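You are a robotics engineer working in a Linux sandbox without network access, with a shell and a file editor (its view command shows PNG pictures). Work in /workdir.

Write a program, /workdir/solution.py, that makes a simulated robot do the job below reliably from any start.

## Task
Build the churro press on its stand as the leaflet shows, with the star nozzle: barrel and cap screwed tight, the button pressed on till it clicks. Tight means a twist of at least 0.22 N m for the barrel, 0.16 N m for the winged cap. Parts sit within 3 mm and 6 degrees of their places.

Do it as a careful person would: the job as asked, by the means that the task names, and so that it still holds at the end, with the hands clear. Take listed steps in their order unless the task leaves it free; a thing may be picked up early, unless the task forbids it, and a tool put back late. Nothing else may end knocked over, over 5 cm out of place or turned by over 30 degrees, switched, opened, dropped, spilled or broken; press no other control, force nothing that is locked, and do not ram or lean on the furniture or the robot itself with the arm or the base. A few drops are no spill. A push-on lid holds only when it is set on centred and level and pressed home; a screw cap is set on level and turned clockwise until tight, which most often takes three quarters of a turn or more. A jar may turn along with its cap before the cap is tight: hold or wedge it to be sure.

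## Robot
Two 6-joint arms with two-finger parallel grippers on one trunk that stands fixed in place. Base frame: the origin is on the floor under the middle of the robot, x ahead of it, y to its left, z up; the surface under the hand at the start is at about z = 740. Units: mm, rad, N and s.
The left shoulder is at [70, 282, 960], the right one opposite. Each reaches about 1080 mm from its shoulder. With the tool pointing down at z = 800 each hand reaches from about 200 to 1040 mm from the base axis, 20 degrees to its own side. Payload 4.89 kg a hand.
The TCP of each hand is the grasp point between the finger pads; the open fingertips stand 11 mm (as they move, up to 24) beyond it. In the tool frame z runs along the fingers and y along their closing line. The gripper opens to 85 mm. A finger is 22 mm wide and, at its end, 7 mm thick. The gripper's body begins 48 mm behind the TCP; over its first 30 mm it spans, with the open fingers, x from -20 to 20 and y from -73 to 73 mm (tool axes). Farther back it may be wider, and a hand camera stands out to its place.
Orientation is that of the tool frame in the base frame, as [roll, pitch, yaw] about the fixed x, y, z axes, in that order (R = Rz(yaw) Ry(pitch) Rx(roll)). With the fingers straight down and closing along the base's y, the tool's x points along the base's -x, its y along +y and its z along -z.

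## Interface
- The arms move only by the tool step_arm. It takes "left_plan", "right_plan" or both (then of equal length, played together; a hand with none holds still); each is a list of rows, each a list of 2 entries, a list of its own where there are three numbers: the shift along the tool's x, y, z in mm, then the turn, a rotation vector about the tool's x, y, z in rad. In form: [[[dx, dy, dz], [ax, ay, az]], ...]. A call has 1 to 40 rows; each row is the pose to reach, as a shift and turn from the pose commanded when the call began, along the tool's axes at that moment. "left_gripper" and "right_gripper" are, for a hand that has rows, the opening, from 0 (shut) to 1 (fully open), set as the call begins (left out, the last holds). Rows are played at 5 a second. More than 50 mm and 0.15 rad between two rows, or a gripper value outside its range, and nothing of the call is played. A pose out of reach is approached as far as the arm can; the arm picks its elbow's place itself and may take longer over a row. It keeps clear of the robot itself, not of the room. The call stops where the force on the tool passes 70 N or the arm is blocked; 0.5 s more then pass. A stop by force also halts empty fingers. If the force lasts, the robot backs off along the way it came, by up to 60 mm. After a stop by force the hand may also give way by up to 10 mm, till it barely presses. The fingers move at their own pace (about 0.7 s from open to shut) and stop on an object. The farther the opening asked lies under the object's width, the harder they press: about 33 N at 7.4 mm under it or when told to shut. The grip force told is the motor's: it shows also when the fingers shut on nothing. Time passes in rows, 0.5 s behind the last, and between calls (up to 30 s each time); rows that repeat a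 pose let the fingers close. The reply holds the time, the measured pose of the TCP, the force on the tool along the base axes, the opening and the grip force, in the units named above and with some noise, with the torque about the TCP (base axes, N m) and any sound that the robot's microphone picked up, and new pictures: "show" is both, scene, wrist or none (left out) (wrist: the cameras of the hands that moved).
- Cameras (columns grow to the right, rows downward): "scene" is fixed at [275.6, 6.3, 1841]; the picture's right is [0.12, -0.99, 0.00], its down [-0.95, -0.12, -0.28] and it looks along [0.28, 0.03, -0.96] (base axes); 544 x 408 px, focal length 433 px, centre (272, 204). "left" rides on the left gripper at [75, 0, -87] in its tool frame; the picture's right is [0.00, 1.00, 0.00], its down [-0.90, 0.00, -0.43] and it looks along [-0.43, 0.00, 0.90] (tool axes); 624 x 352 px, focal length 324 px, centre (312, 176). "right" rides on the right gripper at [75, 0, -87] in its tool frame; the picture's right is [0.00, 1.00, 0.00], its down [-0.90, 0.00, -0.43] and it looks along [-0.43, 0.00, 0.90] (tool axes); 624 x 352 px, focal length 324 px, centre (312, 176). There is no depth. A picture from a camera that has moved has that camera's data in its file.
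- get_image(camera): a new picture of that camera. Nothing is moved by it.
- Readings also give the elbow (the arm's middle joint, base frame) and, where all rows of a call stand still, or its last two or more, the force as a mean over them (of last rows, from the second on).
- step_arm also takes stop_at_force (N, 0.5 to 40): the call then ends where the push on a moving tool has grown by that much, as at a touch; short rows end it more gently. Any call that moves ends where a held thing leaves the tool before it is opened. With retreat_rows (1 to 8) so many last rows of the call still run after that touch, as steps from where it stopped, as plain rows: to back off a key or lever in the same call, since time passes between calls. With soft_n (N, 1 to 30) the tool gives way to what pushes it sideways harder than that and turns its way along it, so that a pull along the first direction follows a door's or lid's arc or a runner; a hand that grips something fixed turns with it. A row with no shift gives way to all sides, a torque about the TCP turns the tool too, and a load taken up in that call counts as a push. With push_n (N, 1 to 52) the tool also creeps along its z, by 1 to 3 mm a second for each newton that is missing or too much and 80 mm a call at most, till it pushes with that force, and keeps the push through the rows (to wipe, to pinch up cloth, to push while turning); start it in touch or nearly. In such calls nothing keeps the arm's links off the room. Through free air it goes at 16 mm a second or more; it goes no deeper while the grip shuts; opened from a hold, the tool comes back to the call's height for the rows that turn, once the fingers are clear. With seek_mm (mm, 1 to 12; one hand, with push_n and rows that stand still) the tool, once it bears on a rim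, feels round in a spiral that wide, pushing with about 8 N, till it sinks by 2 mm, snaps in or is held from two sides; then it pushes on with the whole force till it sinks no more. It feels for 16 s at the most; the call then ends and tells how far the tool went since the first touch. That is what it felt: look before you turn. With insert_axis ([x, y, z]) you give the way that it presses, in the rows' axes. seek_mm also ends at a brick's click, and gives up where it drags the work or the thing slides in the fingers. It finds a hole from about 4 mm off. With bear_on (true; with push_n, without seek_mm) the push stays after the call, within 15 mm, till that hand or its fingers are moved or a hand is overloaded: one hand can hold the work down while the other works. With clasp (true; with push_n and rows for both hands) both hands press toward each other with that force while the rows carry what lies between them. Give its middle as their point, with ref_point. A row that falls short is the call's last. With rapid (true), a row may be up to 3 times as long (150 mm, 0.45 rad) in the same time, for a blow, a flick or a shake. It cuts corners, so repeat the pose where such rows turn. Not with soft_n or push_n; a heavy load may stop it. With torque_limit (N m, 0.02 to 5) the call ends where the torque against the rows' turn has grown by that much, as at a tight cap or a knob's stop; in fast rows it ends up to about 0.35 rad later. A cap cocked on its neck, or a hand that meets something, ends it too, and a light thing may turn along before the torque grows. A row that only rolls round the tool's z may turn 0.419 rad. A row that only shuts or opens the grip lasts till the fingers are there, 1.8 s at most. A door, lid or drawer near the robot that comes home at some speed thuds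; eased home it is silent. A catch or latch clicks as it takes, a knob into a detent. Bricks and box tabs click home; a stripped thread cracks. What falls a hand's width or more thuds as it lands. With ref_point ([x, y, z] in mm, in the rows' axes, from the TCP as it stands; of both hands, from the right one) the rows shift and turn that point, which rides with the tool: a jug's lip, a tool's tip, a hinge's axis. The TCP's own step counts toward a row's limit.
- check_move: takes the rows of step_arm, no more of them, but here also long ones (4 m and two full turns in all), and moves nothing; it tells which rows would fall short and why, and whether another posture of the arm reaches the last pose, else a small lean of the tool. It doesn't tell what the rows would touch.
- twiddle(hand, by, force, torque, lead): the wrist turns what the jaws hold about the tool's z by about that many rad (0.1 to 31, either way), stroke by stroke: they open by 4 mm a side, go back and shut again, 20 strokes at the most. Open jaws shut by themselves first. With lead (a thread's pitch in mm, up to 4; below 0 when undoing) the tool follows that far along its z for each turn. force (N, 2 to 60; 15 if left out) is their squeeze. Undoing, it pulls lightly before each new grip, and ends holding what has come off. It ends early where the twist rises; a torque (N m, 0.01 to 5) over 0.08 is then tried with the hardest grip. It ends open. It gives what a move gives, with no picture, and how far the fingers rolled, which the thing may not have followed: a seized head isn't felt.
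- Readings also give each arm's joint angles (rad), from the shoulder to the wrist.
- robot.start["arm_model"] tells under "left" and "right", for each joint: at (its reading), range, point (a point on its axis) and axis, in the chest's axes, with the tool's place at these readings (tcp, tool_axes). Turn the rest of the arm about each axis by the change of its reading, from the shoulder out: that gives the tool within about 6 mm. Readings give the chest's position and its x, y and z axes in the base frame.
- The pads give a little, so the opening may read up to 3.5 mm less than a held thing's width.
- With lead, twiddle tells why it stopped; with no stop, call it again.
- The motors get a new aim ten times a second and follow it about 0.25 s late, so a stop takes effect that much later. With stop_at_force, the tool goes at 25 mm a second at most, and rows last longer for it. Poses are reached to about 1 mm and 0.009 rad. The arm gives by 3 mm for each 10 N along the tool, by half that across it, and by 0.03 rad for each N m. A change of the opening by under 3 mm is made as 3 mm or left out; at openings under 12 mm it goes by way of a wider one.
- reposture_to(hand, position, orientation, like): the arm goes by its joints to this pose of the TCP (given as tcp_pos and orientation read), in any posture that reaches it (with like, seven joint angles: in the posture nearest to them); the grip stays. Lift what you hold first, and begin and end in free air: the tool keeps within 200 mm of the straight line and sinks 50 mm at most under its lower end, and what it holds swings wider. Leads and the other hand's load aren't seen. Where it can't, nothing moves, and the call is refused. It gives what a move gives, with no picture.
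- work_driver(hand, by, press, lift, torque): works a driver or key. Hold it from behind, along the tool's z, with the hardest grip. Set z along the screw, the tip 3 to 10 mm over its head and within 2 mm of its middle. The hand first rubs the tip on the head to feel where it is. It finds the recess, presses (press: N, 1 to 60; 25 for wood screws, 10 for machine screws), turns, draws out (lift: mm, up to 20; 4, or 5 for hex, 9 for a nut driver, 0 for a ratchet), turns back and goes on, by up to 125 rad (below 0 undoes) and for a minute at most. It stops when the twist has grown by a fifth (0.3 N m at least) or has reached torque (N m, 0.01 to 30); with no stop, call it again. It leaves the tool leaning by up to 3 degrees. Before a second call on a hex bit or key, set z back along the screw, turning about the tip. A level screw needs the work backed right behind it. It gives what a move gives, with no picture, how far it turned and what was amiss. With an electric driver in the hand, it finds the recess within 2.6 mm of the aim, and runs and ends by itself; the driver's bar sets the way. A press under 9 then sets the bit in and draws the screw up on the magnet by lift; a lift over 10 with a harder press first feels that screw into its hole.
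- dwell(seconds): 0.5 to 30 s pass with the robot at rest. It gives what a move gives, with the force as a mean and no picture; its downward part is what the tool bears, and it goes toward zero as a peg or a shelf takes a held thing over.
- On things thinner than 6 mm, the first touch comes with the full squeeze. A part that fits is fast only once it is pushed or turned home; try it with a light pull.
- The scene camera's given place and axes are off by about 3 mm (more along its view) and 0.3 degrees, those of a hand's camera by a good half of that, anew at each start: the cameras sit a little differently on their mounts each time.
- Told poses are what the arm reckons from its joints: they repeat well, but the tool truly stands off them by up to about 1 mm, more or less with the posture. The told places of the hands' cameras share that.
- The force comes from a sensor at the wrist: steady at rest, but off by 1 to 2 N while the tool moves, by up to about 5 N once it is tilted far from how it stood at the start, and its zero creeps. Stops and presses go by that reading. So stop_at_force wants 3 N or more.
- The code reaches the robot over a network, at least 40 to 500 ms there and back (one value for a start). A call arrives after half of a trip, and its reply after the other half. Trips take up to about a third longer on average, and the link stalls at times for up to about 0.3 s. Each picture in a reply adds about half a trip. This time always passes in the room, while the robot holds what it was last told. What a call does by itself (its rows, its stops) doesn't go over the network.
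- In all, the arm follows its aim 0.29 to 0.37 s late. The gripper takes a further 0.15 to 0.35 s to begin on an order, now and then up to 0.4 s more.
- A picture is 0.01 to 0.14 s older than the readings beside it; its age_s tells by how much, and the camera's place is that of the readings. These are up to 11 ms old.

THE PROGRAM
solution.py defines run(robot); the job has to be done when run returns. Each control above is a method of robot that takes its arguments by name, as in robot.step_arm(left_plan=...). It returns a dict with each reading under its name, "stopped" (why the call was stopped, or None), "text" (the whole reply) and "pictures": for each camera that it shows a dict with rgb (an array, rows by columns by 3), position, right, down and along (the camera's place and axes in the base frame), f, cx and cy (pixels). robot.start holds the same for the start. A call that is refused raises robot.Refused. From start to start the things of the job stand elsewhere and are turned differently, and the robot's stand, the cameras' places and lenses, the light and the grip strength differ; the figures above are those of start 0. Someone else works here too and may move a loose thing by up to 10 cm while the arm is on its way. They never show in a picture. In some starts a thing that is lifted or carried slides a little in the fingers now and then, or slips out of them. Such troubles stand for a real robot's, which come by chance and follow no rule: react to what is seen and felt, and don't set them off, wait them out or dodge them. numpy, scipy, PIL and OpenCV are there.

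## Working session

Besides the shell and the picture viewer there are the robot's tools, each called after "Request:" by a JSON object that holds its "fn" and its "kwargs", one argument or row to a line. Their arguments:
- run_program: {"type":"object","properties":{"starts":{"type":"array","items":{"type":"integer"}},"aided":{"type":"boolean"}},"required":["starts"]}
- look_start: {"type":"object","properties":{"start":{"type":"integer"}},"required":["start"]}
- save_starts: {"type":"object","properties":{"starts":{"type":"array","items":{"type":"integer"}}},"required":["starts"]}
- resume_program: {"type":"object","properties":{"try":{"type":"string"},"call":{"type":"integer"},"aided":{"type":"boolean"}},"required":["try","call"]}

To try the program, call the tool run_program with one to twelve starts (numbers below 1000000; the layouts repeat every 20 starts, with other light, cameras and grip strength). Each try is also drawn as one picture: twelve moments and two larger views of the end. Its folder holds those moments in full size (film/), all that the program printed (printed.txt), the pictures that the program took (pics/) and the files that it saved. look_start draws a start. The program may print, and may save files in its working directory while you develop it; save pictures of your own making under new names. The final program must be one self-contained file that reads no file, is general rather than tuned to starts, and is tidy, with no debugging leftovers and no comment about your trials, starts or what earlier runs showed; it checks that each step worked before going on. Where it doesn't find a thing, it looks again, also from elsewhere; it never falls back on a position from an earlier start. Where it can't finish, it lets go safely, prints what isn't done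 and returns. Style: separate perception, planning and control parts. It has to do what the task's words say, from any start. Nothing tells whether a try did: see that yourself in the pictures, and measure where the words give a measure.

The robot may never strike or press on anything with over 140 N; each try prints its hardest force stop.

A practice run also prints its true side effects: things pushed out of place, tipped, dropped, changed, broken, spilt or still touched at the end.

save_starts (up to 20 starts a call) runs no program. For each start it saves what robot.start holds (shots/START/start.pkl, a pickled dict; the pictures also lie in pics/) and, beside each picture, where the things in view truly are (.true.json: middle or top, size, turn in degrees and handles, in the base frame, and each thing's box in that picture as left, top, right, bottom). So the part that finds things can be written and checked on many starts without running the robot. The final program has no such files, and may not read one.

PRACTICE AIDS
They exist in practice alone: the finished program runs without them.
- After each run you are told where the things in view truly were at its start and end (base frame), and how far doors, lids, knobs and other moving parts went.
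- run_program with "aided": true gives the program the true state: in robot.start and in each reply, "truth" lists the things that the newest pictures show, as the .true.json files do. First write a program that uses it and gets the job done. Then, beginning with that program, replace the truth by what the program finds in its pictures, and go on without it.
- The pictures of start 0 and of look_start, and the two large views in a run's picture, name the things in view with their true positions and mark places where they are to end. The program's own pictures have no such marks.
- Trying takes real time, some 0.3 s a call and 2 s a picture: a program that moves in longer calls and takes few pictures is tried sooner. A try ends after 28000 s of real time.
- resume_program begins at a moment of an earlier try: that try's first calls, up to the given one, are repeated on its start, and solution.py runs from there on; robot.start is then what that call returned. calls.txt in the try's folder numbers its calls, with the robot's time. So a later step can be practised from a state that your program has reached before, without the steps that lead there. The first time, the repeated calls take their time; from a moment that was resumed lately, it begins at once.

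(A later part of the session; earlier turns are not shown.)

```bash
cd /workdir; cat src/p2b_find.py src/p2c_scene.py src/p3a_kin.py
```

```text
RESTING = (30, 30, 0.5, 0.005, 0.005, 1.0)
PROPPED = (30, 30, 10, 0.3, 0.3, 1.0)
JITTER = (1.0, 1.0, 0.5, 0.005, 0.005, 0.02)
UPRIGHT_BONUS = 0.015


def paint_match(part, pose, view, shown):
    """The share of the shown skin that has its proper colour, each colour counting alike."""
    pixels, colours = view.project(place(pose, part.skin[shown])), part.skin_colours[shown]
    return np.mean([view.at(view.masks[c], pixels[colours == c]).mean() for c in set(colours)] or [0])


def agreement(part, pose, view, others=()):
    """How well one view bears out a pose, from 0 to about 0.7, and how much of the part it shows."""
    facing = ~part.hides(part.skin, place(inverse(pose), view.eye))
    shown = facing & view.shows(place(pose, part.skin), others)
    share = shown.sum() / max(facing.sum(), 1)
    trace = Trace(part, pose, view, others) if share > 0.15 else None
    if trace is None or len(trace.points) <= 5:
        return 0.0, 0.0
    paint = paint_match(part, pose, view, shown)
    if part is BUTTON:  # only its dark hole tells its underside from its top
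        hole = place(pose, [3 * Z])
        paint /= 1 + (view.shows(hole, [(part, pose)]) & ~view.at(view.masks["hollow"], view.project(hole)))[0]
    return trace.match(pose, 1.2)[3].mean() * min(1.0, 0.15 + 1.1 * paint), share


def joint_agreement(part, pose, views, others):
    """The agreement over several views, each of which may be slightly off."""
    total = weight = 0.0
    for view in views:
        own = fit(part, pose, [view], JITTER, others, (3, 1.5)) if len(views) > 1 else pose
        score, share = agreement(part, own, view, others)
        total, weight = total + score * share ** 2, weight + share ** 2
    return total / (weight + 0.2)


def patches(part, view, others, table):
    """Outlines of the patches on a plain ground or on the press that have the part's colour and size."""
    colour, size = part.solids[0].colour, np.ptp(part.key_corners, axis=0).max()
    free = view.clear.copy()
    for other, pose in others:
        for solid in other.solids:
            if colour in (solid.colour, "black") or other is LEAFLET:  # any hollow looks black
                view.blot(free, place(pose, solid.corners), 2)
    mask = free * view.masks["bright" if colour == "white" else colour]
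    cleanings = (cv2.MORPH_CLOSE, cv2.MORPH_OPEN) if part in (PLUNGER, BUTTON) else (cv2.MORPH_CLOSE,)
    masks = [cv2.morphologyEx(mask, cleaning, np.ones((3, 3))) for cleaning in cleanings]
    for contour in (c for m in masks for c in cv2.findContours(m, cv2.RETR_EXTERNAL, cv2.CHAIN_APPROX_NONE)[0]):
        middle, sides, _ = cv2.minAreaRect(contour)
        if len(contour) > 10 and on_table(view.on_level(np.array(middle), table)):
            levels = floors(part, view, np.array(middle), others, table)
            lengths = [max(sides) * place(view.back, view.on_level(np.array(middle), z))[2] / view.f for z in levels]
            rim = contour[:, 0] + 6 * unit(contour[:, 0] - np.array(middle))
            if (0.4 * size < max(lengths) and min(lengths) < 1.5 * size + 25
                    and (len(levels) > 1 or view.at(view.masks["plain"], rim).mean() > 0.3)):
                yield cv2.convexHull(contour.astype(np.float32)), levels


def on_table(point):
    return 230 < point[0] < 1300 and abs(point[1]) < 750


def floors(part, view, pixel, others, table):
    """The heights at which a part that shows at a pixel could rest: on the table or on a thing."""
    levels = [table]
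    for other, pose in others:
        for solid in other.solids if other not in (LEAFLET, PLUNGER) else ():
            top = place(pose, solid.corners)[:, 2].max()
            near = solid.distance(place(inverse(pose), view.on_level(pixel, top))) < part.radius
            if near and top < view.eye[2] - 60 and min(abs(top - level) for level in levels) > 4:
                levels.append(top)
    return levels


def suggestions(part, view, patch, levels, leans):
    """Poses in which the part would look like the patch, each with a rough score."""
    key, pixel, area = part.solids[0].corners.mean(0), np.array(cv2.minAreaRect(patch)[0]), cv2.contourArea(patch)
    for rest, level, lean in product(part.rests, levels, leans):
        period = part.period if abs(rest[2, 2]) > 0.99 else 2 * np.pi
        count = max(1, int(np.ceil(period * np.clip(part.radius, 36, 200) / 14)))
        ranked = []
        for yaw in np.arange(count) * period / count:
            pose = part.resting(lean @ turn(Z * yaw) @ rest, level)
            seen = place(pose, key)
            pose[:3, 3] += view.on_level(pixel, seen[2]) - seen
            corners = part.key_corners
            if part is BARREL:
                corners = corners[~part.hides(corners, place(inverse(pose), view.eye))]
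            if len(corners) < 3 or (part is LEAFLET and pose[0, 2] > -0.5):
                continue
            hull = view.hull(place(pose, corners))
            own, miss = cv2.contourArea(hull), pixel - cv2.minAreaRect(hull)[0]
            if not 0.25 * own < area < 2.5 * own:
                continue
            pose[:3, 3] += view.on_level(pixel + miss, seen[2]) - view.on_level(pixel, seen[2])
            hull += miss.astype(np.float32)
            common = cv2.intersectConvexConvex(hull, patch)[0]
            shown = view.at(view.clear, view.project(place(pose, part.skin))) > 0
            ranked.append((common / (own + area - common) * paint_match(part, pose, view, shown), pose))
        kept = count if part is BUTTON else 1 if count < 12 else 4  # the button's patch runs into its shadow
        yield from sorted(ranked, key=lambda pair: -pair[0])[:kept]


def plausibility(part, pose, others, table):
    """1 for a pose that touches the table or a thing; less for one that floats or cuts into them."""
    points, middle = place(pose, np.vstack([part.corners, part.skin])), place(pose, part.middle)
    gaps = [other.distance(place(inverse(where), points)).min() for other, where in others
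            if np.linalg.norm(place(where, other.middle) - middle) < part.radius + other.radius]
    return 1 / (1 + (min([points[:, 2].min() - table, *gaps]) / 6) ** 2)


def touching(part, pose, eye, others, table):
    """The pose, slid along the line of sight until the part just touches what it leans on."""
    sight = unit(place(pose, part.middle) - eye)
    return max((shift(sight * far) @ pose for far in np.arange(-5, 5, 0.5)), key=lambda p: plausibility(part, p, others, table))


def alike(part, a, b, distance=6.0):
    """Whether two poses of a part are about the same."""
    twist = abs(wrap(yaw_of(inverse(a) @ b), part.period)) if part.period else 0.0
    return (np.linalg.norm(place(a, part.middle) - place(b, part.middle)) < distance
            and a[:3, 2] @ b[:3, 2] > np.cos(10 * DEG) and twist < 10 * DEG)


def best_spin(part, pose, views, others):
    """The pose, turned about its z until the part's edges match best."""
    def match(spun):
        return sum(trace.match(spun, 1.5)[3].sum() for trace in traces)

    traces = traces_of(part, pose, views, others)
    return max((pose @ turn(Z * spin) for spin in np.arange(-0.5, 0.5, 1 / 40) * part.period), key=match)


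def settle(part, pose, views, others, slack=RESTING, scope=15):
    """The fit of a part that lies about as the pose says."""
    turning = 0.15 * (part.period > 0 or abs(pose[2, 2]) < 0.9)
    freedoms = np.diag([scope, scope, 0, 0, 0, turning])[[0, 1, 5]]
    pose = vote(part, pose, views, others, freedoms)
    if slack is PROPPED:
        pose = fit(part, pose, views, slack, others, (4, 4, 3, 3))
    pose = fit(part, pose, views, slack, others)
    if part is STAND:  # its outline tells nothing of how it is turned
        pose = fit(part, best_spin(part, pose, views, others), views, slack, others)
    return pose


def candidates(part, views, others, table, guesses=(), least=0.15, propped=False):
    """Poses in which the views might show a part: resting on something level or, if `propped`, leaning any way."""
    slack, leans, tries = RESTING, [np.eye(4)], 24 if part is BUTTON else 12
    if propped:
        slack, tries = PROPPED, 24
        leans += [turn(place(turn(Z * k * np.pi / 4), X * tilt * DEG)) for tilt in (20, 42) for k in range(8)]
    leads = [(score * plausibility(part, pose, others, table) ** 0.3, pose, view)
             for view in views for patch, levels in patches(part, view, others, table)
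             for score, pose in suggestions(part, view, patch, levels, leans) if score > 0.25]
    poses, tried = [settle(part, guess, views, others, slack) for guess in guesses], []
    for _, pose, view in sorted(leads, key=lambda lead: -lead[0]):
        if len(tried) < tries and not any(alike(part, pose, p) for p in tried):
            tried.append(pose)
            pose = settle(part, pose, [view], others, slack)
            if agreement(part, pose, view, others)[0] > least and not any(alike(part, pose, p, 2) for p in poses):
                poses.append(fit(part, pose, views, slack, others, (4, 3, 2, 1.5)) if len(views) > 1 else pose)
    return poses


def likeliest(part, poses, views, others, table):
    """Of some poses, the one that the views bear out best, with its agreement and its merit."""
    def judged(pose):
        score = joint_agreement(part, pose, views, others)
        return pose, score, score * plausibility(part, pose, others, table) + UPRIGHT_BONUS * pose[2, 2]

    return max(map(judged, poses), key=lambda verdict: verdict[2], default=(None, 0.0, 0.0))


def like(pose, earlier, period):
    """The pose, spun by whole periods (by any angle, for period 0) to be nearest to an earlier one."""
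    if pose[:3, 2] @ earlier[:3, 2] < 0.95:
        return pose
    spin = yaw_of(inverse(pose) @ earlier)
    return pose @ turn(Z * (spin - (wrap(spin, period) if period else 0)))


class Scene:
    """Where each thing was last seen, and which parts the press has so far."""
    SEARCH_ORDER = (LEAFLET, STAND, STAR, ROUND_NOZZLE, SQUARE_NOZZLE, CAP, RING, HANDLE, BARREL, PLUNGER, BUTTON, SEAL)
    SEEN = 0.2  # the least agreement that counts as a sighting
    SURE = 0.3  # and the least for a thing that may not be in view at all

    def __init__(self):
        self.table = TABLE_GUESS
        self.poses, self.built = {}, [STAND]
        self.fallen = set()  # the parts that may lie any way
        self.strayed = set()  # the things that aren't where they were last seen

    def things(self, *but):
        return [(part, pose) for part, pose in self.poses.items() if part not in but]

    def missing(self):
        return [part for part in self.SEARCH_ORDER if part not in self.poses]

    def riders(self, stand):
        """The parts that are built on the stand, were it in this pose."""
        return [(part, stand @ inverse(self.poses[STAND]) @ self.poses[part]) for part in self.built[1:]]

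    def note(self, part, pose):
        """Record a pose. What is built on the stand goes along with it."""
        if part in self.poses:
            pose = like(pose, self.poses[part], part.period)
            self.poses.update(self.riders(pose) if part is STAND else ())
        self.poses[part] = pose
        self.strayed.discard(part)

    def find(self, part, views, least=SEEN):
        """Look for a part anywhere in the views."""
        if part is STAND:
            return self.find_stand(views, least)
        if part is SEAL:
            self.find_rest(views)
        others, guesses = self.things(part), [self.grounded(part, self.poses[part])] if part in self.poses else []
        setting = views, others, self.table
        hidden = self.on_stand(part, views, others) if part is BUTTON and part in self.fallen else []
        pose, score, merit = likeliest(part, candidates(part, *setting, guesses) + hidden, *setting)
        if part in self.fallen:
            leaning = likeliest(part, candidates(part, *setting, guesses, propped=True), *setting)
            if leaning[2] > merit + 0.05:
                pose, score = touching(part, leaning[0], views[0].eye, others, self.table), leaning[1]
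        if score < least:
            return False
        self.note(part, pose)
        return True

    def on_stand(self, part, views, others):
        """The poses in which a black part, which makes no patch there, is seen to lie on the black stand."""
        spots = [self.poses[STAND] @ turn(Z * k * 20 * DEG) @ shift(X * 52) for k in range(18)]
        starts = [part.resting(spot @ rest, self.table + SEAT[RING]) for spot in spots for rest in part.rests[:2]]
        poses = [settle(part, start, views, others, scope=9) for start in starts]
        return [pose for pose in poses if joint_agreement(part, pose, views, others) > self.SURE]

    def grounded(self, part, pose):
        """The pose, set right on the table if it is nearly there."""
        on_table = part.resting(pose, self.table)
        return on_table if abs(on_table[2, 3] - pose[2, 3]) < 4 else pose

    def find_stand(self, views, least):
        """Look for the stand, much of which is hidden once parts are built on it."""
        others, known = self.things(*self.built), self.poses.get(STAND)
        setting = views, others, self.table
        pose = likeliest(STAND, candidates(STAND, *setting, [] if known is None else [known], least=0.05), *setting)[0]
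        if pose is None:
            return False
        others += self.riders(pose)
        pose = settle(STAND, pose, views, others)
        if joint_agreement(STAND, pose, views, others) < least:
            return False
        self.note(STAND, pose)
        if known is None or not alike(STAND, pose, known):
            self.read_lettering(views)
        return True

    def take_stock(self, views):
        """Look for everything whose place isn't known: in all views together, then in each by itself."""
        for group in [views] + [[view] for view in views if len(views) > 1]:
            for part in self.missing():
                self.find(part, group)

    def review(self, view, part):
        """Check a view of one part for signs that other loose things have been moved."""
        for thing, pose in self.things(part, LEAFLET, SEAL_REST, *self.built[1:]):
            others = self.things(thing)
            score, share = agreement(thing, fit(thing, pose, [view], JITTER, others, (3, 1.5)), view, others)
            if score < self.SEEN / 2.5:
                found = self.find(thing, [view], self.SURE)
                if not alike(thing, pose, self.poses[thing]) if found else share > 0.7:
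                    self.strayed.add(thing)

    def find_rest(self, views):
        """Look for the wooden rest, by way of the seal that lies on it."""
        others, level = self.things(SEAL, SEAL_REST), self.table + SEAL_REST.height
        seal = likeliest(SEAL, candidates(SEAL, views, others, level), views, others, level)[0]
        if seal is not None:
            others.append((SEAL, seal))
            starts = [upright([*seal[:2, 3], self.table], yaw) for yaw in np.arange(12) * 15 * DEG]
            poses = [settle(SEAL_REST, start, views, others) for start in starts]
            pose, score, _ = likeliest(SEAL_REST, poses, views, others, self.table)
            if score > self.SEEN / 2:
                self.poses[SEAL_REST] = pose

    def read_lettering(self, views):
        """Turn the stand's frame so that its x runs along the white lettering on it."""
        strip = np.array(list(product(np.arange(-24, 25, 2), np.arange(-60, -49, 2), [16.1])))

        def brightness(pose):
            points = place(pose, strip)
            greys = [v.at(v.light, v.project(points))[v.shows(points, self.things())] for v in views]
            return np.concatenate([*greys, [0]]).mean()

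        self.poses[STAND] = max((self.poses[STAND] @ turn(Z * k * STAND.period) for k in range(6)), key=brightness)

    def axis(self, part):
        """Where a part of the press stands, within the play that it has."""
        centre = self.poses[STAND][:2, 3]
        offset = self.poses[part][:2, 3] - centre
        return centre + offset / max(1, np.linalg.norm(offset) / (1.8 if part is PLUNGER else 1.2))

    def seat(self, part, on=None):
        """Where a part belongs. Cap and handle lie along the lettering, as in the leaflet."""
        base = self.poses[STAND]
        return upright([*self.axis(on or GOES_ON[part]), base[2, 3] + SEAT[part]], yaw_of(base))

    def build_in(self, part):
        """Count a part as built, and so as standing level on its seat."""
        pose = self.poses[part]
        self.poses[part] = upright([*place(pose, part.middle)[:2], self.seat(part)[2, 3]], yaw_of(pose))
        self.built.append(part)

    def top(self):
        """The height of the press so far."""
        return self.poses[STAND][2, 3] + max(SEAT[part] + part.height for part in self.built)

    def measure_press(self, view):
        """Measure closely where the stand is, and then what of the press shows on top."""
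        for part in (STAND, *(part for part in self.built[1:] if part in GOES_ON.values() or part in KEYED)):
            others = self.things(part)
            slack = (10, 10, 0.7, 0.002, 0.002, 0.2) if part is STAND else (3, 3, 0.02, 3e-4, 3e-4, 0.1)
            pose = settle(part, self.grounded(part, self.poses[part]), [view], others, slack, 10 if part is STAND else 2)
            if agreement(part, pose, view, others)[0] > self.SEEN:
                self.note(part, pose)
            elif part is STAND:
                return False
        return True

    def measure_on_press(self, part, view, heights):
        """Look for a part that was set on the press, at about one of these heights over its seat."""
        others, seat = self.things(part), self.seat(part)
        spins = yaw_of(self.poses[part]) - yaw_of(seat) + np.array([0, 0.3, -0.3, 0.6] if part in KEYED else [0])
        freedoms = np.diag([4, 4, 0, 0, 0, 0.15 * (part.period > 0)])[[0, 1, 5]]
        starts = [vote(part, raised(seat, height) @ turn(Z * spin), [view], others, freedoms)
                  for height, spin in product(heights, spins)]
        poses = [fit(part, start, [view], (3, 3, 2, 0.03, 0.03, 0.3), others) for start in starts]
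        pose, score = max(((p, agreement(part, p, view, others)[0]) for p in poses), key=lambda pair: pair[1])
        if score > self.SEEN:
            self.poses[part] = pose
        return score > self.SEEN

    def sits(self, part, pose, height, aside):
        """Whether a pose has the part upright, and at most so high over its seat and so far aside."""
        offset = place(pose, part.middle) - place(self.seat(part), part.middle)
        return (np.hypot(offset[0], offset[1]) < aside + part.height / 100 and -3 < offset[2] < height
                and tilt_of(pose) < 5 * DEG)


def measure_in_hand(part, in_hand, view, others):
    """The pose of a held part in the tool frame, or None if it isn't about where it was.

    What a picture tells less well, its depth and a flat part's tilt, stays as given unless it has plainly slid.
    """
    axes, pose, long = view.tool[:3, :3], view.tool @ in_hand, part.height > 100
    lever = np.cross(axes[:, 1], place(pose, part.middle) - view.tool[:3, 3] - 12 * axes[:, 2])
    level = unit(np.cross(axes[:, 1], Z))
    down = np.cross(axes[:, 1], level)
    slides = [np.r_[4 * level, 0, 0, 0], np.r_[9 * down, 0, 0, 0]]
    turns = [0.12 * np.r_[lever, axes[:, 1]]] + [np.r_[0, 0, 0, 0.2 * pose[:3, 2]]] * (part.period > 0)
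    starts = [pose] + [vote(part, shift(down * sunk) @ pose, [view], others, [*slides, turning], 24)
                       for turning in turns for sunk in ((0, 14, 28) if long and tilt_of(pose) < 0.3 else (0,))]
    poses = [fit(part, start, [view], (3, 1, 3, 0.01, 0.05, 0.03), others, axes=axes) for start in starts]
    found, score = max(((p, agreement(part, p, view, others)[0]) for p in poses), key=lambda pair: pair[1])
    if score < Scene.SEEN:
        return None
    pose, ends = like(pose, found, 0), np.outer([0, part.height], Z)
    steady = fit(part, pose, [view], (0.5, 0.5, 0.01, *((0.003, 0.01) if long else (1e-4, 1e-4)), 0.03), others, axes=axes)
    lift = np.abs((found[2, :3] - pose[2, :3]) @ part.corners.T).max()
    moved = np.linalg.norm(place(found, ends) - place(pose, ends), axis=1).max() + lift > 1.4 + part.radius / 50
    slid = moved and score > agreement(part, steady, view, others)[0] + 0.07
    return inverse(view.tool) @ (found if slid else steady)


# ======================================================================================
# Planning: reach, clearance, paths and grasps
# ======================================================================================

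class Kinematics:
    """Closed-form model of one arm in its working posture: elbow up, wrist pointing outward."""
    TWIST_LIMIT = 168 * DEG
    STRETCH_MARGIN, LEAST_STRETCH = 10.0, 190.0
    KEEP_OFF = 220.0  # from the other arm's parked hand
    SIDEWAYS = 600.0  # beyond this there may be a wall, so a joint goes only where an upright hand needs it

    def __init__(self, model, chest):
        point, axis = np.array(model["point"]) + chest, np.array(model["axis"])

        def span(a, b):
            return np.linalg.norm(np.cross(point[b] - point[a], axis[1]))

        self.base = point[0]
        self.neighbour = self.base[:2] * [1, -1] + [250, 0]
        self.upper, self.fore = span(1, 3), span(3, 4)
        self.side_offset = (point[6] - point[0]) @ axis[1]
        self.wrist_offset = abs((point[6] - point[5]) @ axis[5])
        self.tool_length = abs((np.array(model["tcp"]) + chest - point[5]) @ axis[6])

    def wrist(self, position, approach):
        """The wrist's middle, the normal of the arm's plane and the wrist's outward axis."""
        middle = position - self.tool_length * approach
        out = middle - self.base
        radius = np.maximum(np.hypot(out[..., 0], out[..., 1]), abs(self.side_offset) + 1)
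        azimuth = np.arctan2(out[..., 1], out[..., 0]) - np.arcsin(self.side_offset / radius)
        normal = np.stack([-np.sin(azimuth), np.cos(azimuth), np.zeros_like(azimuth)], -1)
        return middle, normal, unit(np.cross(approach, normal))

    def twist(self, poses):
        """Angle of the last joint, anticlockwise from behind the tool; 0 with the camera inward."""
        _, _, outward = self.wrist(poses[..., :3, 3], poses[..., :3, 2])
        return np.arctan2((outward * poses[..., :3, 1]).sum(-1) * -1, -(outward * poses[..., :3, 0]).sum(-1))

    def pose(self, position, approach, twist):
        _, _, outward = self.wrist(position, approach)
        ahead = np.cos(twist) * outward + np.sin(twist) * np.cross(outward, approach)
        return frame(position, np.cross(ahead, approach), approach)

    def joints(self, poses, leeway=0.0):
        """Places of the elbow and the three wrist joints, and whether each pose is in reach, give or take so many mm."""
        approach = poses[:, :3, 2]
        third, normal, outward = self.wrist(poses[:, :3, 3], approach)
        second = third - self.wrist_offset * outward
        first = second - self.side_offset * normal
        stretch = np.linalg.norm(first - self.base, axis=1)
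        along = unit(first - self.base)
        foot = (self.upper ** 2 - self.fore ** 2 + stretch ** 2) / (2 * stretch)
        rise = np.sqrt(np.maximum(self.upper ** 2 - foot ** 2, 0))
        elbow = self.base + along * foot[:, None] + np.cross(along, normal) * rise[:, None]
        tcp, wrist = poses[:, :3, 3], np.array([first, second, third])
        spare = [stretch - self.LEAST_STRETCH, self.upper + self.fore - self.STRETCH_MARGIN - stretch,
                 (np.cross(normal, Z) * (first - self.base)).sum(1) - 120,
                 np.linalg.norm(np.array([*wrist, tcp])[..., :2] - self.neighbour, axis=2).min(0) - self.KEEP_OFF,
                 np.maximum(self.SIDEWAYS, np.abs(tcp[:, 1]) + abs(self.side_offset) + 2) - np.abs(wrist[..., 1]).max(0),
                 400 * (0.92 - np.abs((approach * normal).sum(1))), 100 * (self.TWIST_LIMIT - np.abs(self.twist(poses)))]
        return (elbow, *wrist), np.min(spare, 0) > -leeway

    def reaches(self, *poses):
        return self.joints(np.array(poses))[1].all()

    def blend(self, start, end, share):
        """A pose on the straight way from start to end that keeps the last joint in its range."""
        mix = start * (1 - share) + end * share
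        return self.pose(mix[:3, 3], unit(mix[:3, 2]), self.twist(start) * (1 - share) + self.twist(end) * share)

    def between(self, start, end, step, angle_step):
        """Poses from after start to end, no farther apart than the steps."""
        swing = np.arccos(np.clip(start[:3, 2] @ end[:3, 2], -1, 1))
        count = int(np.ceil(max(np.linalg.norm(end[:3, 3] - start[:3, 3]) / step, swing / angle_step, 1e-6)))
        while True:
            poses = [self.blend(start, end, share) for share in np.arange(count + 1) / count]
            cosine = min((np.trace(a[:3, :3].T @ b[:3, :3]) - 1) / 2 for a, b in zip(poses, poses[1:]))
            excess = np.arccos(np.clip(cosine, -1, 1)) / angle_step
            if excess <= 1:
                return poses[1:]
            count = int(count * excess) + 1
```

```bash
cd /workdir; cat src/p3b_plan.py
```

```text
class Terrain:
    """The height of whatever stands on each square millimetre, things being widened by a margin."""
    CORNER, SIZE = np.array([-100, -900]), (1800, 1500)
    LINK = 55  # the radius of forearm and wrist

    def __init__(self, things, table, margin):
        self.heights, self.wider = np.full((2, *self.SIZE), table, np.float32)
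        layers = [layer for part, pose in things for solid in part.solids
                  for layer in self.layers(place(pose, solid.corners), 1 if abs(pose[2, 2]) > 0.99 else 8)]
        for top, outline in sorted(layers, key=lambda layer: layer[0]):
            hull = cv2.convexHull(np.rint(outline - self.CORNER).astype(np.int32))
            for heights, width in ((self.heights, margin), (self.wider, margin + self.LINK)):
                cv2.fillConvexPoly(heights, hull, top)
                cv2.polylines(heights, [hull], True, top, 2 * width)

    @staticmethod
    def layers(corners, count):
        """A convex body as level slabs, each a top height and the outline of all above its floor."""
        levels = np.linspace(corners[:, 2].min() - 1e-3, corners[:, 2].max(), count + 1)
        for floor, top in zip(levels, levels[1:]):
            above, below = corners[corners[:, 2] > floor], corners[corners[:, 2] <= floor][:, None]
            cuts = above + (below - above) * ((above[:, 2] - floor) / (above[:, 2] - below[..., 2]))[..., None]
            yield float(top), np.vstack([above, cuts.reshape(-1, 3)])[:, :2]

    def level_off(self, level):
        """Take all that is lower than a level, or barely higher, for a floor at that level."""
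        self.heights[self.heights < level + 3] = level
        return self

    def under(self, points, wider=False):
        x, y = np.moveaxis(np.rint(points[..., :2] - self.CORNER).astype(int), -1, 0)
        return (self.wider if wider else self.heights)[y.clip(0, self.SIZE[0] - 1), x.clip(0, self.SIZE[1] - 1)]

    def headroom(self, kinematics, tools, riding):
        """For each tool pose, how far the arm and the points that ride with the tool could sink."""
        points = riding @ tools[:, :3, :3].transpose(0, 2, 1) + tools[:, None, :3, 3]
        joints = np.stack(kinematics.joints(tools)[0], 1)
        links = np.concatenate(np.linspace(joints[:, :-1], joints[:, 1:], 9), 1)
        return np.minimum((points[..., 2] - self.under(points)).min(1),
                          (links[..., 2] - self.LINK - self.under(links, True)).min(1))


def piece_skin(corners, spacing=8.0):
    """Points over the surface of a piece of the hand."""
    box = corners[[0, 1, 3, 2, 4, 5, 7, 6]].reshape(2, 2, 2, 3)
    counts = [int(np.linalg.norm(np.diff(box, axis=k), axis=-1).max() / spacing) + 2 for k in range(3)]
    shares = np.array(list(product(*(np.linspace(0, 1, count) for count in counts))))
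    shares = shares[((shares == 0) | (shares == 1)).any(1)]
    return np.einsum("ni,nj,nk,ijkd->nd", *(np.column_stack([1 - s, s]) for s in shares.T), box)


@lru_cache(maxsize=None)
def hand_points(gap):
    """Points over the whole hand, up to the wrist, in the tool frame."""
    shaft = [Round(45, z, z + 1).rim(0, 36)[0] for z in range(-190, -99, 10)]
    return np.vstack([*map(piece_skin, finger_pieces(gap) + body_pieces()), *shaft])


def riding_points(gap, load=None):
    """Points over the hand and its load, which is a part and that part's pose in the tool frame."""
    loaded = [place(load[1], points) for points in (load[0].corners, load[0].skin)] if load else []
    return np.vstack([hand_points(round(gap)), *loaded])


@dataclass(frozen=True)
class Hold:
    """A way for the pads to close on a part. Its angles are in degrees."""
    width: float  # of the part between the pads
    spot: tuple  # the point of the part that comes midway between them
    bite: float  # how far the fingertips go beyond that spot
    swing: float = 180  # how far the hand may be turned about the closing line
    step: float = 15  # between the directions in which the pads may close
    phase: float = 0  # of the first of those directions, from the part's y
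    by_faces: bool = False  # whether they close along the part's axis instead of across it
    play: float = 14  # by which the fingers are opened more than the width
    lean: float = 62  # how far the hand may be off the upright
    roll: float = 17  # how far the closing line may be off level
    give: float = 4.5  # how far the fingers may close beyond the width

    @property
    def opening(self):
        return min(self.width + self.play, FULL_GAP)

    @lru_cache(maxsize=None)
    def grasps(self, part):
        """The tool poses, in the part's frame, that give this hold and that the open hand can advance to."""
        spot = shift(self.spot) @ turn(-X * np.pi / 2 * self.by_faces)
        tip = turn(Y * np.pi) @ shift(Z * (self.bite - fingertip(self.width)))
        swings = [swing for swing in range(-180, 180, 15) if abs(swing) <= self.swing]
        grasps = [turn(Z * spin * DEG) @ spot @ turn(Y * swing * DEG) @ tip
                  for spin in np.arange(self.phase, self.phase + 360, self.step) for swing in swings]
        swept = np.vstack([hand_points(round(self.opening - 2)) + Z * ahead for ahead in (0.9, -7, -15)])
        return np.array([grasp for grasp in grasps if part.distance(place(grasp, swept)).min() > 0])


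# The hold by which each part is set into the press, and the height over its seat at which the
# hand's way down ends: on the start of a thread or of the catch, or with the fingers on the ring.
FITTING = {
    RING: (Hold(56, (0, 0, 20), 7, swing=0, step=60, phase=30), 0),
    STAR: (Hold(46, (0, 0, 10), 8.7, swing=0), 22.7),
    SEAL: (Hold(8.8, (0, 18.3, 5), 4, swing=0, play=7.2), 13),
    BARREL: (Hold(47, (0, 0, 105), 10, swing=0), 7.5),
    PLUNGER: (Hold(12, (0, 0, 144), 10, swing=15, play=24), 0),
    CAP: (Hold(55, (0, 0, 15), 8, swing=0, step=180), 6),
    HANDLE: (Hold(23.6, (0, 0, 11), 8, swing=0, step=180), 0),
    BUTTON: (Hold(24, (0, 0, 12), 8, swing=0), 1.5)}
# The holds by which a part is brought nearer or turned the right way up, the best first.
HANDLING = {
    STAND: [Hold(70.3, (0, 0, z), bite, swing, step=60, phase=30) for z, bite, swing in ((26, 7, 0), (27, 5, 30))],
    RING: [Hold(56, (0, 0, 16), 7, step=60, phase=30), Hold(64.7, (0, 0, 14), 5, step=60),
           Hold(56, (0, 0, 24), 7, step=60, phase=30)],
    STAR: [Hold(46, (0, 0, z), bite) for z, bite in ((9, 7), (9, 4), (10, 2))],
    SEAL: [Hold(8.8, (0, 18.3, 5), bite, swing, play=7.2, roll=30) for bite, swing in ((4, 15), (2.5, 45))],
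    BARREL: [Hold(47, (0, 0, z), 11) for z in (85, 45, 105)],
    PLUNGER: [Hold(12, (0, 0, z), bite, play=24) for z, bite in ((70, 3), (110, 5), (144, 10), (40, 5))],
    CAP: [*(Hold(55, (0, 0, z), 5, step=180, phase=phase, lean=77, roll=35) for z in (14, 5) for phase in (0, -30, 30)),
          Hold(17.7, (0, 27.5, 8.85), 14, swing=30, step=180, by_faces=True, roll=50)],
    HANDLE: [Hold(23.6, (0, 0, 11), 8, step=180, roll=35),
             *(Hold(23.6, (x, 0, 14), 4, step=180, play=8, roll=35) for x in (0, -35, 35)),
             *(Hold(15.8, (x, 11.8, 7.9), 9, swing=45, step=180, by_faces=True, play=10, roll=55) for x in (0, -35, 35))],
    BUTTON: [Hold(24, (0, 0, 12), 3), Hold(24, (0, 0, 4), 3)]}
# The turns from upright at which a flat part can be let go on the table to tip over upright.
TIPPING = {CAP: [X * 55 * DEG, Y * 60 * DEG], HANDLE: [X * 42 * DEG]}


@dataclass
class Transfer:
    """A plan to take a part with one arm and to bring it to a pose."""
    part: Part
    side: str
    hold: Hold
    grasp: np.ndarray
    goal: np.ndarray
    into_press: bool
    mishaps: int = 0


class Planner:
    """Chooses arms, grasps, free spots and paths from what the scene holds."""
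    CRUISE = 290.0  # height of an empty hand's TCP over the table
    HOVER = 22.0

    def __init__(self, scene, kinematics, sights):
        """For each arm: its kinematics, and what gives its camera's sight at a tool pose and opening."""
        self.scene, self.kinematics, self.sights = scene, kinematics, sights
        self.failed = []  # the tool poses in which it went wrong to take a part

    def terrain(self, margin, *but):
        return Terrain(self.scene.things(*but), self.scene.table, margin)

    def station(self, x, y, heading):
        """A pose high over the table, the camera looking down and along the heading."""
        return upright([x, y, self.scene.table + 360], heading) @ turn(Y * np.pi)

    def lookout(self, side, point):
        """A pose at cruising height from which the camera looks at a point of the table."""
        kinematics = self.kinematics[side]
        outward = np.arctan2(*(point - kinematics.base)[1::-1])
        poses = np.array([upright([*point[:2], self.scene.table + self.CRUISE], outward + aside * DEG)
                          @ shift(-X * back) @ turn(Y * np.pi) for back in range(105, 900, 20) for aside in (0, 90, -90)])
        return poses[np.argmax(kinematics.joints(poses)[1] & (poses[:, 0, 3] > 200))]

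    def nearest_arm(self, point):
        return min(self.kinematics, key=lambda side: np.linalg.norm(self.kinematics[side].base - point))

    def serves(self, side, point, height):
        kinematics = self.kinematics[side]
        return kinematics.reaches(kinematics.pose(np.array([*point[:2], self.scene.table + height]), -Z, 0.0))

    def builders(self, point):
        """The arms that can work on a press that stands at a point."""
        return [side for side in self.kinematics if self.serves(side, point, 300)]

    def route(self, side, start, goal, gap, load=None, margins=(35, 15, 4)):
        """Poses from start to goal, or None. An empty hand goes far only high up; a load is kept low."""
        kinematics, table, riding = self.kinematics[side], self.scene.table, riding_points(gap, load)
        terrain = self.terrain(margins[0], load and load[0])
        shunned = np.array([pose[:2, 3] for part, pose in self.scene.things() if part in BYSTANDERS] or [[0, 0]])

        def over_everything(detour, floor):
            via = shift(detour) @ kinematics.blend(start, goal, 0.5)
            path = np.array([start, *kinematics.between(start, via, 25, 0.14), *kinematics.between(via, goal, 25, 0.14)])
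            need = path[:, 2, 3] - terrain.headroom(kinematics, path, riding) + (14 if load else 20)
            need[[0, -1]] = np.maximum(need[[0, -1]], (start[2, 3], goal[2, 3]))
            need = ndimage.maximum_filter1d(np.maximum(need, floor), 3)
            path[:, 2, 3] = np.minimum(np.maximum.accumulate(need), np.maximum.accumulate(need[::-1])[::-1])
            return path

        def risk(path):
            """The length of a path, weighed by how far a load would fall and by what it might hit."""
            near = np.linalg.norm(path[1:, None, :2, 3] - shunned, axis=2).min(1) < 80
            return np.linalg.norm(np.diff(path[:, :3, 3], axis=0), axis=1) @ (1 + (path[1:, 2, 3] - table) / 40 + 4 * near)

        detours = [np.zeros(3)] + [place(turn(Z * k * np.pi / 4), X * far) for far in (80, 160) for k in range(8)]
        low = load or np.linalg.norm(goal[:2, 3] - start[:2, 3]) < 130
        floors = [table] if low else table + self.CRUISE - np.arange(0, 300, 40)
        paths = (over_everything(detour, floor) for floor in floors for detour in detours)
        paths = (path for path in paths if kinematics.joints(path, 5)[1].all())
        path = min(paths, key=risk, default=None) if load else next(paths, None)
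        if path is not None:
            return [*path, goal]
        return self.route(side, start, goal, gap, load, margins[1:]) if margins[1:] else None

    def backed_off(self, part, pose, tool, hold):
        """The tool pose, drawn back along its axis until the open fingertips are clear above or behind the part."""
        corners = place(pose, part.corners) - place(tool, Z * fingertip(hold.opening))
        above, behind = (corners[:, 2].max() + self.HOVER) / max(-tool[2, 2], 0.1), self.HOVER - (corners @ tool[:3, 2]).min()
        return tool @ shift(-Z * max(min(above, behind), self.HOVER))

    def clear(self, side, terrain, part, pose, grasp, hold):
        """Whether the open hand can advance to a grasp on a part in this pose, and shut."""
        tool, kinematics = pose @ grasp, self.kinematics[side]
        way = np.linspace(tool, self.backed_off(part, pose, tool, hold), 6)
        return (kinematics.reaches(*way) and terrain.headroom(kinematics, way[:1], hand_points(round(hold.width)))[0] > 1
                and terrain.headroom(kinematics, way, hand_points(round(hold.opening))).min() > 1)

    def vantage(self, side, spots, wanted, gap=FULL_GAP, load=None):
        """Of some tool poses, raised where they need it, the one that shows the wanted parts best.

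        The nearer that it is to the first, the better.
        """
        kinematics, spots, held = self.kinematics[side], np.array(spots), load and load[0]
        headroom = self.terrain(6, held).headroom(kinematics, spots, riding_points(gap, load))
        spots[:, 2, 3] += np.maximum(8 - headroom, 0)

        def merit(spot):
            sight, hiding = self.sights[side](spot, gap), [(held, spot @ load[1])] if load else []
            worth = [sight.worth(p, self.scene.poses[p], self.scene.things(p, held) + hiding) for p in wanted]
            return np.mean(worth) - np.linalg.norm(spot[:3, 3] - spots[0, :3, 3]) / 400

        return max(spots[kinematics.joints(spots)[1]], key=merit, default=spots[0])

    def viewpoint(self, side, part, tool, hold):
        """A pose over a grasp, where the hand can open wide and see the part from close by."""
        kinematics, spots = self.kinematics[side], [self.backed_off(part, self.scene.poses[part], tool, hold)]
        if tool[2, 2] > -0.99:
            above = raised(tool, spots[0][2, 3] - tool[2, 3])
            spots += [above, kinematics.pose(above[:3, 3], -Z, kinematics.twist(tool))]
        return self.vantage(side, [spot @ shift(-Z * more) for spot in spots for more in (0, 30, 60, 100)], [part])

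    def beside(self, side, tool, gap, load):
        """A pose near one over the press, from which the camera sees past a held part to the press."""
        across = unit(tool[:3, 1] * [1, 1, 0])
        offsets = product((0, -45, 45, 90, 150), (0, -35, 35, -70, 70))
        spots = [shift(back * np.cross(Z, across) + aside * across) @ tool for back, aside in offsets]
        return self.vantage(side, spots, [STAND, GOES_ON[load[0]]], gap, load)

    def transfers(self, part, pose, holds, goals, into_press=False):
        """For each goal that can be had, the cheapest way to take a part from a pose to it; the cheapest first."""
        goals, options = np.array(goals), []
        hover = self.scene.top() + self.HOVER - goals[0, 2, 3] if into_press else 40.0
        here = self.terrain(3, part).level_off(place(pose, part.corners)[:, 2].min() - 0.5)
        for side, hold in product(self.builders(goals[0, :3, 3]) if into_press else self.kinematics, holds):
            kinematics, grasps = self.kinematics[side], hold.grasps(part)
            grasps = grasps[np.isfinite(self.strain(kinematics, hold, pose @ grasps))]
            grasps = grasps[[self.clear(side, here, part, pose, grasp, hold) for grasp in grasps]]
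            picks, puts = pose @ grasps, goals[:, None] @ grasps
            cost = sum(self.strain(kinematics, hold, tools) for tools in (picks, raised(picks, 40), puts, raised(puts, hover)))
            cost += np.linalg.norm(puts[..., :3, 3] - picks[:, :3, 3], axis=-1) / 60 + 0.2 * holds.index(hold)
            cost += 0.5 * np.abs(kinematics.twist(puts) - kinematics.twist(picks))
            cost += np.linalg.norm(pose[:3, 3] - kinematics.base) / 200 + self.misgivings(picks)
            options += [(cost[g, k], g, side, hold, grasps[k]) for g, k in np.argwhere(np.isfinite(cost))]
        there, had = self.terrain(3, part), set()
        for _, g, side, hold, grasp in sorted(options, key=lambda option: option[0])[:4000]:
            if g not in had and self.clear(side, there, part, goals[g], grasp, hold):
                had.add(g)
                yield Transfer(part, side, hold, grasp, goals[g], into_press)

    @staticmethod
    def strain(kinematics, hold, tools):
        """How awkward each tool pose is for an arm; infinite where it won't do."""
        reached = kinematics.joints(tools.reshape(-1, 4, 4))[1].reshape(tools.shape[:-2])
        lean, roll = np.arccos(np.clip(-tools[..., 2, 2], -1, 1)), np.abs(tools[..., 2, 1])
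        cost = 3 * lean ** 2 + 8 * np.maximum(lean - 0.9, 0) + 2 * roll + 0.02 * kinematics.twist(tools) ** 4
        return np.where(reached & (lean < hold.lean * DEG) & (roll < np.sin(hold.roll * DEG)), cost, np.inf)

    def misgivings(self, tools):
        """The added cost of taking a part with tool poses much like those that went wrong before."""
        return sum(3 * (np.abs((tools - tool) / [0.4, 0.4, 0.4, 15]).max((-2, -1)) < 1) for tool in self.failed)

    def fitting(self, part, pose):
        """A transfer of a part from a pose straight into the press, or None."""
        (hold, entry), seat = FITTING[part], self.scene.seat(part)
        step = part.period if part in KEYED else 15 * DEG
        goals = [raised(seat, entry + 6) @ turn(Z * yaw) for yaw in np.arange(0, 2 * np.pi - 0.01, step)]
        return next(self.transfers(part, pose, [hold], goals, True), None) if tilt_of(pose) < 50 * DEG else None

    def free_spots(self, part, pose, radius, sides, height, step=20):
        """Spots of the table that have room and that one of the arms serves up to a height, the nearest first."""
        terrain, here = self.terrain(radius, part), place(pose, part.middle)
        offsets = step * (np.argwhere(np.ones((2 * (700 // step) + 1,) * 2)) - 700 // step)
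        spots = np.column_stack([here[:2] + offsets, np.full(len(offsets), self.scene.table)])
        spots = spots[(terrain.under(spots) < self.scene.table + 1) & (spots[:, 0] > 380) & (np.abs(spots[:, 1]) < 380)]
        spots = spots[np.argsort(np.linalg.norm(spots - here, axis=1))]
        return (spot for spot in spots if any(self.serves(side, spot, height) for side in sides))

    def relays(self, part, pose, stance):
        """Transfers of a part to free spots of the table, where it is to be tilted as the stance is."""
        spin = np.arctan2(stance[2, 1], stance[2, 0]) - np.arctan2(pose[2, 1], pose[2, 0])
        stance = stance @ turn(Z * (spin - (wrap(spin, part.period) if part.period else 0)))
        stance = part.resting(shift(-place(stance, part.middle)) @ stance, 4)
        radius = int(np.linalg.norm(place(stance, part.corners)[:, :2], axis=1).max()) + 40
        spots = islice(self.free_spots(part, pose, radius, self.builders(self.scene.poses[STAND][:3, 3]), 380, 50), 40)
        goals, tried = [upright(spot, yaw) @ stance for spot in spots for yaw in np.arange(24) * 15 * DEG], []
        for plan in self.transfers(part, pose, HANDLING[part], goals) if goals else ():
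            if not any(np.abs((plan.goal - goal)[:3, 2:] / [0.6, 40]).max() < 1 for goal in tried):
                tried.append(plan.goal)
                yield plan

    def next_move(self, part, pose, most_tilt=np.inf, tries=24):
        """The first of the transfers that bring a part from a pose into the press, or None.

        A part that can't go straight in is put down on the way: nearer, or more nearly upright.
        """
        plan = self.fitting(part, pose)
        if plan:
            return plan
        for stance in sorted([*part.rests, *map(turn, TIPPING.get(part, ()))], key=tilt_of):
            for plan in islice(self.relays(part, pose, stance), tries) if tilt_of(stance) < most_tilt else ():
                after = plan.goal if tilt_of(stance) > 80 * DEG else upright(plan.goal[:3, 3], yaw_of(plan.goal))
                if self.next_move(part, part.resting(after, self.scene.table), tilt_of(after) - 0.1, 3):
                    return plan
        return None

    def pinch(self, part, pose):
        """A transfer that lifts a part out by whatever of it stands highest, or None."""
        points, terrain, options = place(pose, np.vstack([part.skin, part.corners])), self.terrain(1, part), []
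        top, bottom = points[:, 2].max(), points[:, 2].min()
        for side, yaw, bite in product(self.kinematics, np.arange(24) * 15 * DEG, (12, 9, 6, 3.5)):
            upper = place(turn(-Z * yaw), points[points[:, 2] > top - bite])
            (x, y), width = (upper.min(0) + upper.max(0))[:2] / 2, np.ptp(upper[:, 1])
            hold = Hold(width, (0, 0, 0), bite, give=width - 2.5)
            tool = turn(Z * yaw) @ shift([x, y, top - bite + fingertip(width)]) @ turn(Y * np.pi)
            plan = Transfer(part, side, hold, inverse(pose) @ tool, pose, False)
            if width < 70 and top - bite > bottom and self.clear(side, terrain, part, pose, plan.grasp, hold):
                strain = self.strain(self.kinematics[side], hold, tool) + self.misgivings(tool)
                options.append((width / 10 - bite / 3 + strain, plan))
        plan = min(options, key=lambda option: option[0], default=(0, None))[1]
        return plan and self.way_out(plan, inverse(plan.grasp))

    def move_for(self, part, pose):
        return self.next_move(part, pose) or self.pinch(part, pose)

    def way_out(self, plan, in_hand):
        """The transfer, changed so that it ends on a free spot of the table."""
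        part, kinematics = plan.part, self.kinematics[plan.side]
        rest = part.resting(shift(-place(plan.goal, part.middle)) @ plan.goal)
        spots = self.free_spots(part, self.scene.poses[part], int(part.radius) + 40, [plan.side], 380)
        goals = (upright(spot + 4 * Z, yaw) @ rest for spot in spots for yaw in np.array([0, 1, -1, 2]) * np.pi / 2)
        goal = next((goal for goal in goals if kinematics.reaches(goal @ inverse(in_hand))), plan.goal)
        return Transfer(part, plan.side, plan.hold, plan.grasp, goal, False)

    def stand_move(self, stand, pose):
        """A transfer of the stand, unturned, to the nearest spot where the press can be built, or None."""
        goals = [upright(spot + 2 * Z, yaw_of(pose)) for spot in islice(self.free_spots(stand, pose, 85, self.kinematics, 325), 40)]
        return next(self.transfers(stand, pose, HANDLING[stand], goals), None) if goals else None

    def room_to_turn(self, side, part, tool, sense):
        """How far a hand can turn about a part on the press, anticlockwise (1) or clockwise (-1)."""
        kinematics, axis = self.kinematics[side], self.scene.seat(part)[:3, 3]
        tools = np.array([nudged(tool, np.r_[0, 0, 0, Z * sense * k * 5 * DEG], axis) for k in range(1, 72)])
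        riding = hand_points(round(FITTING[part][0].opening))
        headroom = self.terrain(10, part, *self.scene.built).headroom(kinematics, tools, riding)
        return 5 * DEG * np.argmin(np.append(kinematics.joints(tools)[1] & (headroom > 10), False))
```

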